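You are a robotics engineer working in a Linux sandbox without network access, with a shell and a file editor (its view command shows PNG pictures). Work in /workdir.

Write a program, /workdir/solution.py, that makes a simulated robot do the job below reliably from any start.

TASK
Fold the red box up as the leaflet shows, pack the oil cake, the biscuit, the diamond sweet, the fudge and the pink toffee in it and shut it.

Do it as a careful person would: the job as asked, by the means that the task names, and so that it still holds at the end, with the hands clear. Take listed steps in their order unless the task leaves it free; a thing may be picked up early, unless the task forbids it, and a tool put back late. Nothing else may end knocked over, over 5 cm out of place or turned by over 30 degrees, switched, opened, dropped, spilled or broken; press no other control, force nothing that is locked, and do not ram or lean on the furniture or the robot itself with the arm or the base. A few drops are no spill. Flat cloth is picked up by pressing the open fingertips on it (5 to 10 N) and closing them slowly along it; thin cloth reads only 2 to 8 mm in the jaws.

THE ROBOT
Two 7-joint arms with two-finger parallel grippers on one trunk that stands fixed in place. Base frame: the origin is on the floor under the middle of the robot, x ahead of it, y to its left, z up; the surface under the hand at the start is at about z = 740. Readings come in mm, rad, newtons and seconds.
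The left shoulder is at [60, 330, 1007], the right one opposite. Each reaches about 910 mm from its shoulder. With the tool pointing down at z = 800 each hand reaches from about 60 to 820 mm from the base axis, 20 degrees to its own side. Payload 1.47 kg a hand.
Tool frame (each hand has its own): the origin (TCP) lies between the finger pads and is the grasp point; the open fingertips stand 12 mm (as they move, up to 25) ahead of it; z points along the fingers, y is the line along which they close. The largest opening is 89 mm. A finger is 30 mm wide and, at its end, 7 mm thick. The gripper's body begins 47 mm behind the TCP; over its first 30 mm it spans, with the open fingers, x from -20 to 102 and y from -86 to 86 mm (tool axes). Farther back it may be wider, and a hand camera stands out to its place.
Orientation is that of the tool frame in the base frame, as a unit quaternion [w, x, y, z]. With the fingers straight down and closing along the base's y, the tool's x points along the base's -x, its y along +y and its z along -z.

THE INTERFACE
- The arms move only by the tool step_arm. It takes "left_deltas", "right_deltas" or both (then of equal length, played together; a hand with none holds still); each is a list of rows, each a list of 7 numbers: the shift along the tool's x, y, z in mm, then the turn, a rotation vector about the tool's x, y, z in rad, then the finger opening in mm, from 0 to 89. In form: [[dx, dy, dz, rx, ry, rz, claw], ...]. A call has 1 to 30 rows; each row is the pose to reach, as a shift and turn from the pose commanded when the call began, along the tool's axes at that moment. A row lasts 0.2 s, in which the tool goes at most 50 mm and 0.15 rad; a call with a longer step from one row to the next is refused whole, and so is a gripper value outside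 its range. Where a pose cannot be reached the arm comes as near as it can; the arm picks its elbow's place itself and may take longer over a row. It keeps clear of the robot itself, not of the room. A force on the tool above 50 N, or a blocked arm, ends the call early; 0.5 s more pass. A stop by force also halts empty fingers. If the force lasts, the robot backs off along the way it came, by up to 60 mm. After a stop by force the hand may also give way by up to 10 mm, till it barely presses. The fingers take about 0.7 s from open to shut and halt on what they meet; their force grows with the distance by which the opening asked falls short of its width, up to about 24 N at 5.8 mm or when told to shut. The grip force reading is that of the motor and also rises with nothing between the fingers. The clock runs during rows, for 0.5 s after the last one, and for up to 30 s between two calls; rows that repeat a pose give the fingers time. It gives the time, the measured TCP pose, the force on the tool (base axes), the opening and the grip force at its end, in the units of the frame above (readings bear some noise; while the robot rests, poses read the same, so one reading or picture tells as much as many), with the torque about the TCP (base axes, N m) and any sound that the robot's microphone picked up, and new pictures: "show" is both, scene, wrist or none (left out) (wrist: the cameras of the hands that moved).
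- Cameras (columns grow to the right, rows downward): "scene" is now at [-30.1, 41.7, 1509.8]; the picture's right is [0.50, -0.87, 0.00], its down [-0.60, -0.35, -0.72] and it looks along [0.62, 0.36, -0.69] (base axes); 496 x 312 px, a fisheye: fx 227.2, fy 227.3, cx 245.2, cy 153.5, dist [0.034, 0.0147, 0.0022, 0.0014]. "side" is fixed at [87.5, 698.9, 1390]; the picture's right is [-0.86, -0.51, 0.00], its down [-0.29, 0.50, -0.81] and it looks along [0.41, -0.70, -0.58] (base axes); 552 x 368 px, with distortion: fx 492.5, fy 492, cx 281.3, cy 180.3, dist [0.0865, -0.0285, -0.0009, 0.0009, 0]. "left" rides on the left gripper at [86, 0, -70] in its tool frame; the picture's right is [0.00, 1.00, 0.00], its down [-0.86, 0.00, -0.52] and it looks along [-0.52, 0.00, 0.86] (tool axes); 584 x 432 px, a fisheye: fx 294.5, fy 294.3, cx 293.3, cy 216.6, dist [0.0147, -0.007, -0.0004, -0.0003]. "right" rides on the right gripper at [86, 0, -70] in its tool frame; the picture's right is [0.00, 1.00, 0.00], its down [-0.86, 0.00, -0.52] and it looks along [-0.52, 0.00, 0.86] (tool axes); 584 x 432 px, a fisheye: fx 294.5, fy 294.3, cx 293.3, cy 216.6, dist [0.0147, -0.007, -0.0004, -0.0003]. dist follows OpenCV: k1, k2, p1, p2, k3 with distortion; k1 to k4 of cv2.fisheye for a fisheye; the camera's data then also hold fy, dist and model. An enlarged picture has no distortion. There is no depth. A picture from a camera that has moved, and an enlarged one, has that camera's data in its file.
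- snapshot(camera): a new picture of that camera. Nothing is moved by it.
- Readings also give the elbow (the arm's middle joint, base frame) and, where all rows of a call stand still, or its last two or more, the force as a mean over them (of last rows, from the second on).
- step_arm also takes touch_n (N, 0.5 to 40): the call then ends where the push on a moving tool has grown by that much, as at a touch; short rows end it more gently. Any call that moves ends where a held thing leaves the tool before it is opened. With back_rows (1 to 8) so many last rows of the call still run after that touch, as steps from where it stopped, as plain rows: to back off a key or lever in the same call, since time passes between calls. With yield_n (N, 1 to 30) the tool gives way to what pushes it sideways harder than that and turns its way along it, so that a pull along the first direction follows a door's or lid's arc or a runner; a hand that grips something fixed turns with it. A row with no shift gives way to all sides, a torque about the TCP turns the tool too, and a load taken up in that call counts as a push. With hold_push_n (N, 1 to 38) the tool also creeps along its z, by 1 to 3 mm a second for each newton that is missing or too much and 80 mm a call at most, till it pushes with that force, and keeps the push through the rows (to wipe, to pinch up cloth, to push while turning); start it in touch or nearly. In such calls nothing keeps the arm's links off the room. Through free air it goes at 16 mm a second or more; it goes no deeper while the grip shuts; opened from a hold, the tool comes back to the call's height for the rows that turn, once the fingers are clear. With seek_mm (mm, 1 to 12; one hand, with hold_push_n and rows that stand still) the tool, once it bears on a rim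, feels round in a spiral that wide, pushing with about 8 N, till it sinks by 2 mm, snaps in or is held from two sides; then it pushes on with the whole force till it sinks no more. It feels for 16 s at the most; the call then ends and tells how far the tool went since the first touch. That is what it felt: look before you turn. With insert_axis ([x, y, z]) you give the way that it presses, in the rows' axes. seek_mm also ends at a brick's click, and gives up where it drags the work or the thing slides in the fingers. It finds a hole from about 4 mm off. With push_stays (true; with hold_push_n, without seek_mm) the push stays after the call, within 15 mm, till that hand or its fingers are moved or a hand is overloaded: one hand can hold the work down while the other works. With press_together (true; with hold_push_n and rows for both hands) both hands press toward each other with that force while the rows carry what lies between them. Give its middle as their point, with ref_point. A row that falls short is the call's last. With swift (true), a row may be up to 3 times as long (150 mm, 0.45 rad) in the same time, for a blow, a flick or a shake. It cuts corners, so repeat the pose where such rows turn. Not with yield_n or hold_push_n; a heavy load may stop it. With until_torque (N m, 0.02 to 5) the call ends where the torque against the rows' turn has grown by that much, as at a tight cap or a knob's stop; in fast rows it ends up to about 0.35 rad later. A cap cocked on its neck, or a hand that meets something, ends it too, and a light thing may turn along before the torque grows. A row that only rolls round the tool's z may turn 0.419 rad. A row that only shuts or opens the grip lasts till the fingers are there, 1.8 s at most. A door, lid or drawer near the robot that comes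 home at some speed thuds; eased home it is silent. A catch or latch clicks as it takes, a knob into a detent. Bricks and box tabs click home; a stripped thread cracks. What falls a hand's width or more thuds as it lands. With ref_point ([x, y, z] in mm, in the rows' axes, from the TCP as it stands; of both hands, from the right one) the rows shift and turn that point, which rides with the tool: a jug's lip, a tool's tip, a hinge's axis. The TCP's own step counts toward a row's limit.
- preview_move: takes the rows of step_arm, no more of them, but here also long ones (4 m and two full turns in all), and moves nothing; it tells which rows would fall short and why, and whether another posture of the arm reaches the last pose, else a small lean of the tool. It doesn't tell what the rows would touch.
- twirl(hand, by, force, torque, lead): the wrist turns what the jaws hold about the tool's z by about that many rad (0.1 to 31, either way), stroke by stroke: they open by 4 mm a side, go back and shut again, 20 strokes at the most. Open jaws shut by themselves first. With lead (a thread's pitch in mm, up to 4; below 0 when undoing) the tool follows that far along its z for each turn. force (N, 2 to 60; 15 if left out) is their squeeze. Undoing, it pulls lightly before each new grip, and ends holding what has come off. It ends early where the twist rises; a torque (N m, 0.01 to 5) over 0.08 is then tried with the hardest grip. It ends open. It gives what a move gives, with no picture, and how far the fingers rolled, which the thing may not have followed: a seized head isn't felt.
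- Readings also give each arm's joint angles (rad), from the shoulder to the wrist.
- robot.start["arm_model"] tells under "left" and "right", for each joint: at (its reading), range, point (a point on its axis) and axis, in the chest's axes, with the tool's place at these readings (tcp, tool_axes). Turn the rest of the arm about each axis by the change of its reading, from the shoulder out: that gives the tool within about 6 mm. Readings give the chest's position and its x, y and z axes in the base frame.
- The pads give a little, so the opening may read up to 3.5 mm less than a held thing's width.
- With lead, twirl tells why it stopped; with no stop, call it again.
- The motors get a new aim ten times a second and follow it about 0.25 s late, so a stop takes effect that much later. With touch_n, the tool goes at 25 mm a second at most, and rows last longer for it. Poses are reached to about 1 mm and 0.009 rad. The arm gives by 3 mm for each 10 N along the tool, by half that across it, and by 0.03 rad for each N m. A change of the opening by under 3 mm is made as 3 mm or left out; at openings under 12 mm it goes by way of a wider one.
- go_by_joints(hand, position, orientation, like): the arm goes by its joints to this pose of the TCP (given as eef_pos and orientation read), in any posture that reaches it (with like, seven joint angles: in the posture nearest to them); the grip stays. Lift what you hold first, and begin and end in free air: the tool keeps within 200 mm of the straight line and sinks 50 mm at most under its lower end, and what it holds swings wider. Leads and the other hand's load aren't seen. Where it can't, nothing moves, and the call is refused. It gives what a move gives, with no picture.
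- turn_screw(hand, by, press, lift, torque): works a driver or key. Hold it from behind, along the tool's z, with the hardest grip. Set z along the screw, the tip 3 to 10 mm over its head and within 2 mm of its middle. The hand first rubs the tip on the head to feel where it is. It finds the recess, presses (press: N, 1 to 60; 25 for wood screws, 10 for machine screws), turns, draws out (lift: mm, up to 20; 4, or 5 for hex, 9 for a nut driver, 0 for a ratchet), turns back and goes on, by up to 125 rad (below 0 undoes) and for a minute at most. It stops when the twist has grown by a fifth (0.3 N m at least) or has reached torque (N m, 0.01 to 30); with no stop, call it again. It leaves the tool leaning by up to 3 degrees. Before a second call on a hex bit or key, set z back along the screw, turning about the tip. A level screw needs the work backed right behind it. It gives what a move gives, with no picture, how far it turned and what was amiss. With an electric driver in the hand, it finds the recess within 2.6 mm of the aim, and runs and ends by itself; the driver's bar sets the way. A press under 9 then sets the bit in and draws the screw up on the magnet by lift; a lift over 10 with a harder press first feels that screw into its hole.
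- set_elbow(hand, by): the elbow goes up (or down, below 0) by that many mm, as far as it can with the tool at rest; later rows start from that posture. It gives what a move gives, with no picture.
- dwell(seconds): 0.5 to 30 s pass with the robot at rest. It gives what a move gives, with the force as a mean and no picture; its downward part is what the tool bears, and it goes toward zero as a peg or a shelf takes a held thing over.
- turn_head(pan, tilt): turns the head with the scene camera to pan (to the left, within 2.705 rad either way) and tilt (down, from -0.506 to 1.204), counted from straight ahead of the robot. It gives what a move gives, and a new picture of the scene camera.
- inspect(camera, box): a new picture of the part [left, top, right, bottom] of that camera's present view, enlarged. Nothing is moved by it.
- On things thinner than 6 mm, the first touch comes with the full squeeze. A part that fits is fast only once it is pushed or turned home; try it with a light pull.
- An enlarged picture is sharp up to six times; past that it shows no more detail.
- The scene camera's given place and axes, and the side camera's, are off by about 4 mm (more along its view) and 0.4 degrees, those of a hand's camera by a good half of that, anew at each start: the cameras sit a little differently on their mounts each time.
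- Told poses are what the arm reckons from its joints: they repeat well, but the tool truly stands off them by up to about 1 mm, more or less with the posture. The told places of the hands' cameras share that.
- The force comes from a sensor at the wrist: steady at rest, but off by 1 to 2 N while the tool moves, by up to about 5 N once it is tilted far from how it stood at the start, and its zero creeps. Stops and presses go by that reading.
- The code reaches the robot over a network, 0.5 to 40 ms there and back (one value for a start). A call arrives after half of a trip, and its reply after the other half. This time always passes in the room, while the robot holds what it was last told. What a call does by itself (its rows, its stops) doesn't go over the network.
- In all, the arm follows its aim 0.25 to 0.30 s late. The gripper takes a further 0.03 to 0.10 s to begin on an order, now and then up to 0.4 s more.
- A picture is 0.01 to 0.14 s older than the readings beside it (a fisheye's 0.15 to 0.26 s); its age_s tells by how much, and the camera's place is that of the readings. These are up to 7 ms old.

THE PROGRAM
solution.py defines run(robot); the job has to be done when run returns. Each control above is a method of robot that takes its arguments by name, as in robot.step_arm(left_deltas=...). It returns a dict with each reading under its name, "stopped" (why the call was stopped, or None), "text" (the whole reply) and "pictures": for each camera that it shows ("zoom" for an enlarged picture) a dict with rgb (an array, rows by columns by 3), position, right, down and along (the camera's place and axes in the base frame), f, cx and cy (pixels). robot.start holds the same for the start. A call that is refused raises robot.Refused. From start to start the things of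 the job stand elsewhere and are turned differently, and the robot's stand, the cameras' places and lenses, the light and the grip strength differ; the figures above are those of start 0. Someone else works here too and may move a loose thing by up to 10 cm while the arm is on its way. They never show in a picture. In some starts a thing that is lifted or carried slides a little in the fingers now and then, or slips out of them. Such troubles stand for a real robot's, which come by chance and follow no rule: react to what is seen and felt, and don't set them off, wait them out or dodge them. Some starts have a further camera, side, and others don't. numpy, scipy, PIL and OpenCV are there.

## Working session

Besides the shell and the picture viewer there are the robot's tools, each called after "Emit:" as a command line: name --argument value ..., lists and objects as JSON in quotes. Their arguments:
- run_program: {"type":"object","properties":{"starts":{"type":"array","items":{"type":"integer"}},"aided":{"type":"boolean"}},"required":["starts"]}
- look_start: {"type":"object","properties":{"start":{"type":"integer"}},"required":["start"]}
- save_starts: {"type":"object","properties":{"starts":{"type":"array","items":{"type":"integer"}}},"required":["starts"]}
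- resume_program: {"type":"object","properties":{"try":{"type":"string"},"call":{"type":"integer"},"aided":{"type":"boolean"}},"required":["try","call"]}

Start 0 reads:
time: 0.0
left_eef_pos: [473.0, 432.1, 988.3]
left_orientation: [0.001, 0.0, 1.0, -0.001]
left_force: [0.0, 0.0, 0.0]
left_wrist_torque: [0.0, 0.0, 0.0]
left_gripper_width: 88.8
left_grasp_force: 0.1
left_joint angles: [-0.949, -0.206, 0.66, 2.152, 0.14, 1.155, 2.786]
left_elbow: [75.0, 296.0, 1301.8]
right_eef_pos: [390.9, -24.9, 1076.8]
right_orientation: [-0.001, 0.0, 1.0, 0.0]
right_force: [0.0, 0.0, 0.0]
right_wrist_torque: [0.0, 0.0, 0.0]
right_gripper_width: 88.8
right_grasp_force: 0.1
right_joint angles: [1.145, -0.106, -0.377, 1.834, -0.038, 1.407, -2.365]
right_elbow: [85.1, -321.9, 1304.2]
chest position: [0.0, -0.1, 1006.9]
chest axes: [[1.0, 0.0004, 0.0], [-0.0004, 1.0, 0.0], [0.0, 0.0, 1.0]]
head pan, tilt: [0.525, 0.766]
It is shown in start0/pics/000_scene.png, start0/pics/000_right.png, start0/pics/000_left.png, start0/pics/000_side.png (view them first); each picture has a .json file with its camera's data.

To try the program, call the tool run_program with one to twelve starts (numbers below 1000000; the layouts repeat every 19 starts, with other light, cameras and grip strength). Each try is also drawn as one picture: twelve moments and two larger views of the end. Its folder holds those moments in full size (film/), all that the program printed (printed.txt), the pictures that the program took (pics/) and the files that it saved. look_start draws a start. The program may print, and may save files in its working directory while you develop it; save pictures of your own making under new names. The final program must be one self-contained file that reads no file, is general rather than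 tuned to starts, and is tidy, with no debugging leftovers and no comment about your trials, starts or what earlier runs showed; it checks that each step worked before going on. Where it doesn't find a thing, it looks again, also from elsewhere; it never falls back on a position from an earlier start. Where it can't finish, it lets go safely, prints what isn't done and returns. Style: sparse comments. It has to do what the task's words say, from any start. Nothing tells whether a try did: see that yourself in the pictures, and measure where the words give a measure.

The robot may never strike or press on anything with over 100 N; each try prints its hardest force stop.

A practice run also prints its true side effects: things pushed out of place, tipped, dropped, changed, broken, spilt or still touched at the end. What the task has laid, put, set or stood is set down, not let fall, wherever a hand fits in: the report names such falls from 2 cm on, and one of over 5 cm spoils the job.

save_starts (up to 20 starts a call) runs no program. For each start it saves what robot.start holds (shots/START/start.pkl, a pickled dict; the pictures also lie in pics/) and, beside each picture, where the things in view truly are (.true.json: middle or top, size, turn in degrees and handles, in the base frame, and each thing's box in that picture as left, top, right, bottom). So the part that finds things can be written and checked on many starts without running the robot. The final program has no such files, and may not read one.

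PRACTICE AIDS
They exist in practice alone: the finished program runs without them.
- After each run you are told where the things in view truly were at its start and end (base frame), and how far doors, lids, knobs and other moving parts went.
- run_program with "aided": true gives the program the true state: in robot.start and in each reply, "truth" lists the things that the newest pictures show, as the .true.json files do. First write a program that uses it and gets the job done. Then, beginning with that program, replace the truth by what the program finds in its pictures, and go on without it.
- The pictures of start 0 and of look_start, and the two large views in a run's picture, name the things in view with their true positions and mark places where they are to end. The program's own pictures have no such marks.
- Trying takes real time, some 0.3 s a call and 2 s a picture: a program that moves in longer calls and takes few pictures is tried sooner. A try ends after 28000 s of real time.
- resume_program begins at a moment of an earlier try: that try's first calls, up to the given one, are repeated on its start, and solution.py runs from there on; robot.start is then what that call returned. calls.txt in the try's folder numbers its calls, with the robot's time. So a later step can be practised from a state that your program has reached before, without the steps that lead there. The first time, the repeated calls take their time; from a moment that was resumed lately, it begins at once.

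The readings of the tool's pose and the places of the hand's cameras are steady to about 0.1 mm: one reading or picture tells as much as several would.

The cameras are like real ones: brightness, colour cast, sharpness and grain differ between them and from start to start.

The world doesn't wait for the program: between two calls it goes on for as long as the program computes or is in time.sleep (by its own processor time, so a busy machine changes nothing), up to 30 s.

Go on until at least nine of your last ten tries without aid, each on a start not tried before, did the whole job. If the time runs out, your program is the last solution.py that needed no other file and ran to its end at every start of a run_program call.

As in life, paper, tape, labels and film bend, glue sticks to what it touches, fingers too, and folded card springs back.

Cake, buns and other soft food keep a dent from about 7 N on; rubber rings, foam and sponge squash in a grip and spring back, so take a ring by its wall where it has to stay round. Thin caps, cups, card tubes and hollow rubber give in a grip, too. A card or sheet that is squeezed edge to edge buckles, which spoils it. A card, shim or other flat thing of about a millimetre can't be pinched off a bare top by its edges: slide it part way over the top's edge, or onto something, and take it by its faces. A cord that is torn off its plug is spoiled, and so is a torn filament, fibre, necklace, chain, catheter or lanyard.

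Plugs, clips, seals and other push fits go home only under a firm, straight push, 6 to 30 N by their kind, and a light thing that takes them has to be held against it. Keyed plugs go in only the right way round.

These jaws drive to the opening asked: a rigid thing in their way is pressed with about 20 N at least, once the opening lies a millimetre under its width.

```bash
cd /workdir; ls -laR . | head -50; cat start0/pics/*.json; nproc; free -g; python3 -c "import cv2, scipy, numpy; print(cv2.__version__, scipy.__version__, numpy.__version__)"; pip list 2>/dev/null
```

```text
.:
total 16
drwxr-xr-x  4 agent agent 4096 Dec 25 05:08 .
drwxr-xr-x 22 root  root  4096 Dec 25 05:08 ..
drwxr-xr-x  2 agent agent 4096 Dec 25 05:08 pics
drwxr-xr-x  3 agent agent 4096 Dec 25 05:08 start0

./pics:
total 8
drwxr-xr-x 2 agent agent 4096 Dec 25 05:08 .
drwxr-xr-x 4 agent agent 4096 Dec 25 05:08 ..

./start0:
total 12
drwxr-xr-x 3 agent agent 4096 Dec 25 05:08 .
drwxr-xr-x 4 agent agent 4096 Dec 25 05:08 ..
drwxr-xr-x 2 agent agent 4096 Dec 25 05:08 pics

./start0/pics:
total 1232
drwxr-xr-x 2 agent agent   4096 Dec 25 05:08 .
drwxr-xr-x 3 agent agent   4096 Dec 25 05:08 ..
-rw-r--r-- 1 agent agent    268 Jan  1  1970 000_left.json
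-rw-r--r-- 1 agent agent 409789 Jan  1  1970 000_left.png
-rw-r--r-- 1 agent agent    265 Jan  1  1970 000_right.json
-rw-r--r-- 1 agent agent 324874 Jan  1  1970 000_right.png
-rw-r--r-- 1 agent agent    266 Jan  1  1970 000_scene.json
-rw-r--r-- 1 agent agent 217078 Jan  1  1970 000_scene.png
-rw-r--r-- 1 agent agent    275 Jan  1  1970 000_side.json
-rw-r--r-- 1 agent agent 278237 Jan  1  1970 000_side.png
{"position": [387.0, 431.6, 1058.8], "right": [-0.0017, 1.0, -0.001], "down": [0.8553, 0.0019, 0.5181], "along": [0.5181, -0.0, -0.8553], "f": 294.5, "cx": 293.3, "cy": 216.6, "fy": 294.3, "dist": [0.0147, -0.007, -0.0004, -0.0003], "model": "fisheye", "age_s": 0.211}{"position": [306.5, -23.8, 1146.4], "right": [-0.0007, 1.0, 0.0011], "down": [0.8572, 0.0, 0.515], "along": [0.515, 0.0013, -0.8572], "f": 294.5, "cx": 293.3, "cy": 216.6, "fy": 294.3, "dist": [0.0147, -0.007, -0.0004, -0.0003], "model": "fisheye", "age_s": 0.199}{"position": [-30.1, 41.7, 1509.8], "right": [0.5014, -0.8652, 0.0], "down": [-0.6, -0.3477, -0.7205], "along": [0.6234, 0.3612, -0.6935], "f": 227.2, "cx": 245.2, "cy": 153.5, "fy": 227.3, "dist": [0.034, 0.0147, 0.0022, 0.0014], "model": "fisheye", "age_s": 0.238}{"position": [87.5, 698.9, 1390.0], "right": [-0.8622, -0.5066, 0.0], "down": [-0.2939, 0.5002, -0.8145], "along": [0.4126, -0.7023, -0.5802], "f": 492.5, "cx": 281.3, "cy": 180.3, "fy": 492.0, "dist": [0.0865, -0.0285, -0.0009, 0.0009, 0], "model": "radial", "age_s": 0.022}2
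               total        used        free      shared  buff/cache   available
Mem:               3           0           3           0           0           3
Swap:              0           0           0
4.12.0 1.16.1 2.3.5
```

View /workdir/start0/pics/000_scene.png

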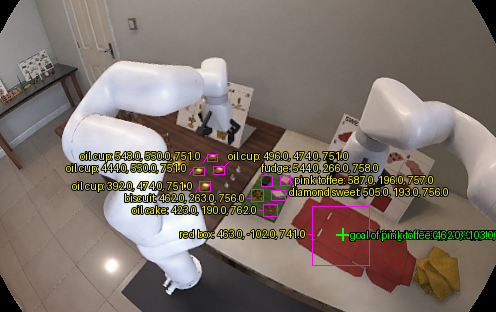

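View /workdir/start0/pics/000_right.png

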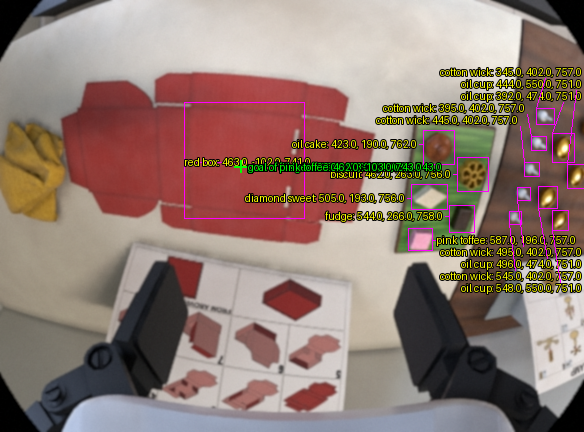

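View /workdir/start0/pics/000_left.png

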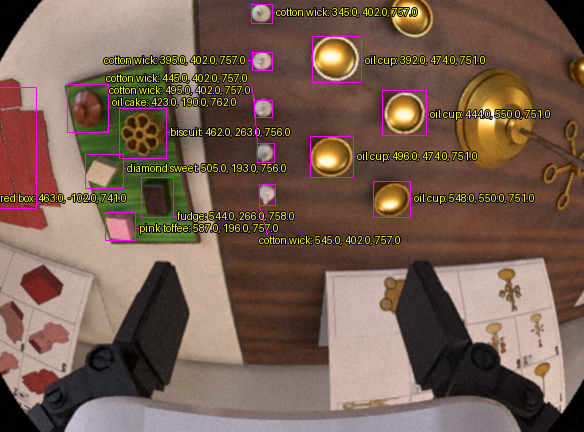

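View /workdir/start0/pics/000_side.png

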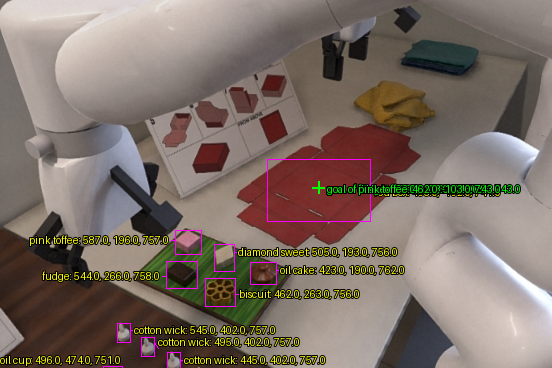

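Emit:
save_starts --starts '[0,1,2,3,4,5,6,7,8,9,10,11,12,13,14,15,16,17,18]'

```text
shots/0: start.pkl, pics/000_scene.true.json, pics/000_right.true.json, pics/000_left.true.json, pics/000_side.true.json
shots/1: start.pkl, pics/000_scene.true.json, pics/000_right.true.json, pics/000_left.true.json, pics/000_side.true.json
shots/2: start.pkl, pics/000_scene.true.json, pics/000_right.true.json, pics/000_left.true.json, pics/000_side.true.json
shots/3: start.pkl, pics/000_scene.true.json, pics/000_right.true.json, pics/000_left.true.json, pics/000_side.true.json
shots/4: start.pkl, pics/000_scene.true.json, pics/000_right.true.json, pics/000_left.true.json, pics/000_side.true.json
shots/5: start.pkl, pics/000_scene.true.json, pics/000_right.true.json, pics/000_left.true.json, pics/000_side.true.json
shots/6: start.pkl, pics/000_scene.true.json, pics/000_right.true.json, pics/000_left.true.json, pics/000_side.true.json
shots/7: start.pkl, pics/000_scene.true.json, pics/000_right.true.json, pics/000_left.true.json, pics/000_side.true.json
shots/8: start.pkl, pics/000_scene.true.json, pics/000_right.true.json, pics/000_left.true.json, pics/000_side.true.json
shots/9: start.pkl, pics/000_scene.true.json, pics/000_right.true.json, pics/000_left.true.json, pics/000_side.true.json
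shots/10: start.pkl, pics/000_scene.true.json, pics/000_right.true.json, pics/000_left.true.json, pics/000_side.true.json
shots/11: start.pkl, pics/000_scene.true.json, pics/000_right.true.json, pics/000_left.true.json, pics/000_side.true.json
shots/12: start.pkl, pics/000_scene.true.json, pics/000_right.true.json, pics/000_left.true.json, pics/000_side.true.json
shots/13: start.pkl, pics/000_scene.true.json, pics/000_right.true.json, pics/000_left.true.json, pics/000_side.true.json
shots/14: start.pkl, pics/000_scene.true.json, pics/000_right.true.json, pics/000_left.true.json, pics/000_side.true.json
shots/15: start.pkl, pics/000_scene.true.json, pics/000_right.true.json, pics/000_left.true.json, pics/000_side.true.json
shots/16: start.pkl, pics/000_scene.true.json, pics/000_right.true.json, pics/000_left.true.json, pics/000_side.true.json
shots/17: start.pkl, pics/000_scene.true.json, pics/000_right.true.json, pics/000_left.true.json, pics/000_side.true.json
shots/18: start.pkl, pics/000_scene.true.json, pics/000_right.true.json, pics/000_left.true.json, pics/000_side.true.json
```

```bash
cd /workdir; ls shots/0 shots/0/pics; cat shots/0/pics/000_right.true.json; echo; python3 -c "
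import pickle
d=pickle.load(open('shots/0/start.pkl','rb'))
for k,v in d.items():
    if k=='pictures':
        for c,p in v.items(): print(c,{a:(b if a!='rgb' else b.shape) for a,b in p.items()})
    else: print(k,':',v)
"
```

```text
shots/0:
pics
start.pkl

shots/0/pics:
000_left.json
000_left.png
000_left.true.json
000_right.json
000_right.png
000_right.true.json
000_scene.json
000_scene.png
000_scene.true.json
000_side.json
000_side.png
000_side.true.json
{"time_s": 0.0, "things": [{"name": "red box", "centre": [463.0, -102.0, 741.0], "size": [163.0, 163.0, 3.0], "yaw": 172.0, "tilt": 0, "foot_top_z": [740.0, 743.0], "box": [184, 102, 304, 218]}, {"name": "oil cake", "centre": [423.0, 190.0, 762.0], "size": [47.0, 47.0, 29.0], "yaw": -88.0, "tilt": 0, "foot_top_z": [748.0, 777.0], "box": [423, 130, 454, 164]}, {"name": "red box inside", "top": [462.0, -103.0, 743.0], "size": [136.0, 126.0], "yaw": 172.0}, {"name": "biscuit", "centre": [462.0, 263.0, 756.0], "size": [49.0, 49.0, 16.0], "yaw": -88.0, "tilt": 0, "foot_top_z": [748.0, 764.0], "box": [457, 157, 488, 191]}, {"name": "diamond sweet", "centre": [505.0, 193.0, 756.0], "size": [58.0, 38.0, 17.0], "yaw": -80.0, "tilt": 0, "foot_top_z": [748.0, 765.0], "box": [411, 184, 447, 209]}, {"name": "fudge", "centre": [544.0, 266.0, 758.0], "size": [44.0, 30.0, 20.0], "yaw": -4.0, "tilt": 0, "foot_top_z": [748.0, 768.0], "box": [449, 205, 474, 232]}, {"name": "pink toffee", "centre": [587.0, 196.0, 757.0], "size": [34.0, 34.0, 18.0], "yaw": -95.0, "tilt": 0, "foot_top_z": [748.0, 766.0], "box": [408, 228, 432, 250]}, {"name": "cotton wick", "centre": [495.0, 402.0, 757.0], "size": [18.0, 18.0, 34.0], "yaw": 90.0, "tilt": 0, "foot_top_z": [740.0, 774.0], "box": [517, 187, 530, 200]}, {"name": "oil cup", "centre": [496.0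, 474.0, 751.0], "size": [44.0, 44.0, 22.0], "yaw": 90.0, "tilt": 0, "foot_top_z": [740.0, 762.0], "box": [538, 186, 557, 208]}, {"name": "cotton wick", "centre": [445.0, 402.0, 757.0], "size": [18.0, 18.0, 34.0], "yaw": 90.0, "tilt": 0, "foot_top_z": [740.0, 774.0], "box": [524, 162, 539, 176]}, {"name": "cotton wick", "centre": [545.0, 402.0, 757.0], "size": [18.0, 18.0, 34.0], "yaw": 90.0, "tilt": 0, "foot_top_z": [740.0, 774.0], "box": [509, 211, 521, 224]}, {"name": "cotton wick", "centre": [395.0, 402.0, 757.0], "size": [18.0, 18.0, 34.0], "yaw": 90.0, "tilt": 0, "foot_top_z": [740.0, 774.0], "box": [531, 136, 546, 150]}, {"name": "oil cup", "centre": [392.0, 474.0, 751.0], "size": [44.0, 44.0, 22.0], "yaw": 90.0, "tilt": 0, "foot_top_z": [740.0, 762.0], "box": [552, 133, 574, 162]}, {"name": "oil cup", "centre": [444.0, 550.0, 751.0], "size": [44.0, 44.0, 22.0], "yaw": 90.0, "tilt": 0, "foot_top_z": [740.0, 762.0], "box": [567, 164, 585, 188]}, {"name": "cotton wick", "centre": [345.0, 402.0, 757.0], "size": [18.0, 18.0, 34.0], "yaw": 90.0, "tilt": 0, "foot_top_z": [740.0, 774.0], "box": [536, 108, 554, 124]}, {"name": "oil cup", "centre": [548.0, 550.0, 751.0], "size": [44.0, 44.0, 22.0], "yaw": 90.0, "tilt": 0, "foot_top_z": [740.0, 762.0], "box": [552, 210, 568, 230]}]}
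stopped : None
text : time: 0.0
left_eef_pos: [473.0, 432.1, 988.3]
left_orientation: [0.001, 0.0, 1.0, -0.001]
left_force: [0.0, 0.0, 0.0]
left_wrist_torque: [0.0, 0.0, 0.0]
left_gripper_width: 88.8
left_grasp_force: 0.1
left_joint angles: [-0.949, -0.206, 0.66, 2.152, 0.14, 1.155, 2.786]
left_elbow: [75.0, 296.0, 1301.8]
right_eef_pos: [390.9, -24.9, 1076.8]
right_orientation: [-0.001, 0.0, 1.0, 0.0]
right_force: [0.0, 0.0, 0.0]
right_wrist_torque: [0.0, 0.0, 0.0]
right_gripper_width: 88.8
right_grasp_force: 0.1
right_joint angles: [1.145, -0.106, -0.377, 1.834, -0.038, 1.407, -2.365]
right_elbow: [85.1, -321.9, 1304.2]
chest position: [0.0, -0.1, 1006.9]
chest axes: [[1.0, 0.0004, 0.0], [-0.0004, 1.0, 0.0], [0.0, 0.0, 1.0]]
head pan, tilt: [0.525, 0.766]
time : 0.0
left_eef_pos : [473.0, 432.1, 988.3]
left_orientation : [0.001, 0.0, 1.0, -0.001]
left_force : [0.0, 0.0, 0.0]
left_wrist_torque : [0.0, 0.0, 0.0]
left_gripper_width : 88.8
left_grasp_force : 0.1
left_joint angles : [-0.949, -0.206, 0.66, 2.152, 0.14, 1.155, 2.786]
left_elbow : [75.0, 296.0, 1301.8]
right_eef_pos : [390.9, -24.9, 1076.8]
right_orientation : [-0.001, 0.0, 1.0, 0.0]
right_force : [0.0, 0.0, 0.0]
right_wrist_torque : [0.0, 0.0, 0.0]
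right_gripper_width : 88.8
right_grasp_force : 0.1
right_joint angles : [1.145, -0.106, -0.377, 1.834, -0.038, 1.407, -2.365]
right_elbow : [85.1, -321.9, 1304.2]
chest position : [0.0, -0.1, 1006.9]
chest axes : [[1.0, 0.0004, 0.0], [-0.0004, 1.0, 0.0], [0.0, 0.0, 1.0]]
head pan, tilt : [0.525, 0.766]
scene {'position': array([ -30.1,   41.7, 1509.8]), 'right': array([ 0.5014, -0.8652,  0.    ]), 'down': array([-0.6   , -0.3477, -0.7205]), 'along': array([ 0.6234,  0.3612, -0.6935]), 'f': 227.2, 'cx': 245.2, 'cy': 153.5, 'fy': 227.3, 'dist': array([0.034 , 0.0147, 0.0022, 0.0014]), 'model': 'fisheye', 'age_s': 0.238, 'rgb': (312, 496, 3)}
right {'position': array([ 306.5,  -23.8, 1146.4]), 'right': array([-7.0e-04,  1.0e+00,  1.1e-03]), 'down': array([0.8572, 0.    , 0.515 ]), 'along': array([ 0.515 ,  0.0013, -0.8572]), 'f': 294.5, 'cx': 293.3, 'cy': 216.6, 'fy': 294.3, 'dist': array([ 0.0147, -0.007 , -0.0004, -0.0003]), 'model': 'fisheye', 'age_s': 0.199, 'rgb': (432, 584, 3)}
left {'position': array([ 387. ,  431.6, 1058.8]), 'right': array([-0.0017,  1.    , -0.001 ]), 'down': array([0.8553, 0.0019, 0.5181]), 'along': array([ 0.5181, -0.    , -0.8553]), 'f': 294.5, 'cx': 293.3, 'cy': 216.6, 'fy': 294.3, 'dist': array([ 0.0147, -0.007 , -0.0004, -0.0003]), 'model': 'fisheye', 'age_s': 0.211, 'rgb': (432, 584, 3)}
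side {'position': array([  87.5,  698.9, 1390. ]), 'right': array([-0.8622, -0.5066,  0.    ]), 'down': array([-0.2939,  0.5002, -0.8145]), 'along': array([ 0.4126, -0.7023, -0.5802]), 'f': 492.5, 'cx': 281.3, 'cy': 180.3, 'fy': 492.0, 'dist': array([ 0.0865, -0.0285, -0.0009,  0.0009,  0.    ]), 'model': 'radial', 'age_s': 0.022, 'rgb': (368, 552, 3)}
arm_model : {'left': {'at': [-0.94946, -0.20577, 0.65921, 2.15112, 0.1391, 1.15628, 2.7852], 'range': [[-3.05433, 3.05433], [-2.02458, 2.05949], [-3.05433, 3.05433], [-0.05236, 3.15905], [-3.05433, 3.05433], [-1.65806, 3.10669], [-3.05433, 3.05433]], 'point': [[60.0, 330.0, 0.0], [60.0, 330.0, 0.0], [25.2, 281.3, 286.8], [74.9, 295.6, 295.3], [401.5, 405.8, 228.0], [401.5, 405.8, 228.0], [472.9, 432.2, 131.1]], 'axis': [[0.0, 0.0, -1.0], [-0.8131, 0.5822, 0.0], [0.1189, 0.1661, -0.9789], [-0.2938, 0.9477, 0.1251], [-0.8584, -0.3191, 0.4017], [-0.3493, 0.937, -0.002], [-0.0018, 0.0014, 1.0]], 'slides': [False, False, False, False, False, False, False], 'tcp': [473.2, 432.0, -18.7], 'tool_axes': [[-1.0, -0.0004, -0.0018], [-0.0004, 1.0, -0.0014], [0.0018, -0.0014, -1.0]]}, 'right': {'at': [1.14563, -0.10594, -0.37751, 1.83469, -0.03787, 1.40621, -2.36492], 'range': [[-3.05433, 3.05433], [-2.02458, 2.05949], [-3.05433, 3.05433], [-0.05236, 3.15905], [-3.05433, 3.05433], [-1.65806, 3.10669], [-3.05433, 3.05433]], 'point': [[60.0, -330.0, 0.0], [60.0, -330.0, 0.0], [47.2, -358.2, 291.4], [84.9, -322.0, 296.5], [337.1, -78.5, 316.6], [337.1, -78.5, 316.6], [391.2, -25.1, 219.5]], 'axis': [[0.0, 0.0, 1.0], [-0.911, 0.4124, 0.0], [-0.0436, -0.0963, 0.9944], [-0.6957, 0.7173, 0.0389], [0.7036, 0.6913, -0.1645], [-0.7007, 0.7135, 0.0016], [-0.0015, 0.0007, -1.0]], 'slides': [False, False, False, False, False, False, False], 'tcp': [390.9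, -25.0, 69.7], 'tool_axes': [[-1.0, 0.0004, 0.0015], [0.0004, 1.0, 0.0007], [-0.0015, 0.0007, -1.0]]}}
```

```bash
cd /workdir; mkdir -p v; python3 -c "
import pickle, numpy as np, cv2
for cam in ['scene','right','left','side']:
    ims=[]
    for s in range(19):
        d=pickle.load(open(f'shots/{s}/start.pkl','rb'))
        im=d['pictures'][cam]['rgb'].copy() if cam in d['pictures'] else np.zeros((312,496,3),np.uint8)
        im=cv2.resize(im,(496,int(496*0.7)))
        cv2.putText(im,str(s),(5,25),0,0.9,(0,255,0),2)
        ims.append(im)
    ims.append(ims[0]*0)
    g=np.vstack([np.hstack(ims[i*4:i*4+4]) for i in range(5)])
    cv2.imwrite(f'v/all_{cam}.png',g[:,:,::-1])
"
```

```text
(no output)
```

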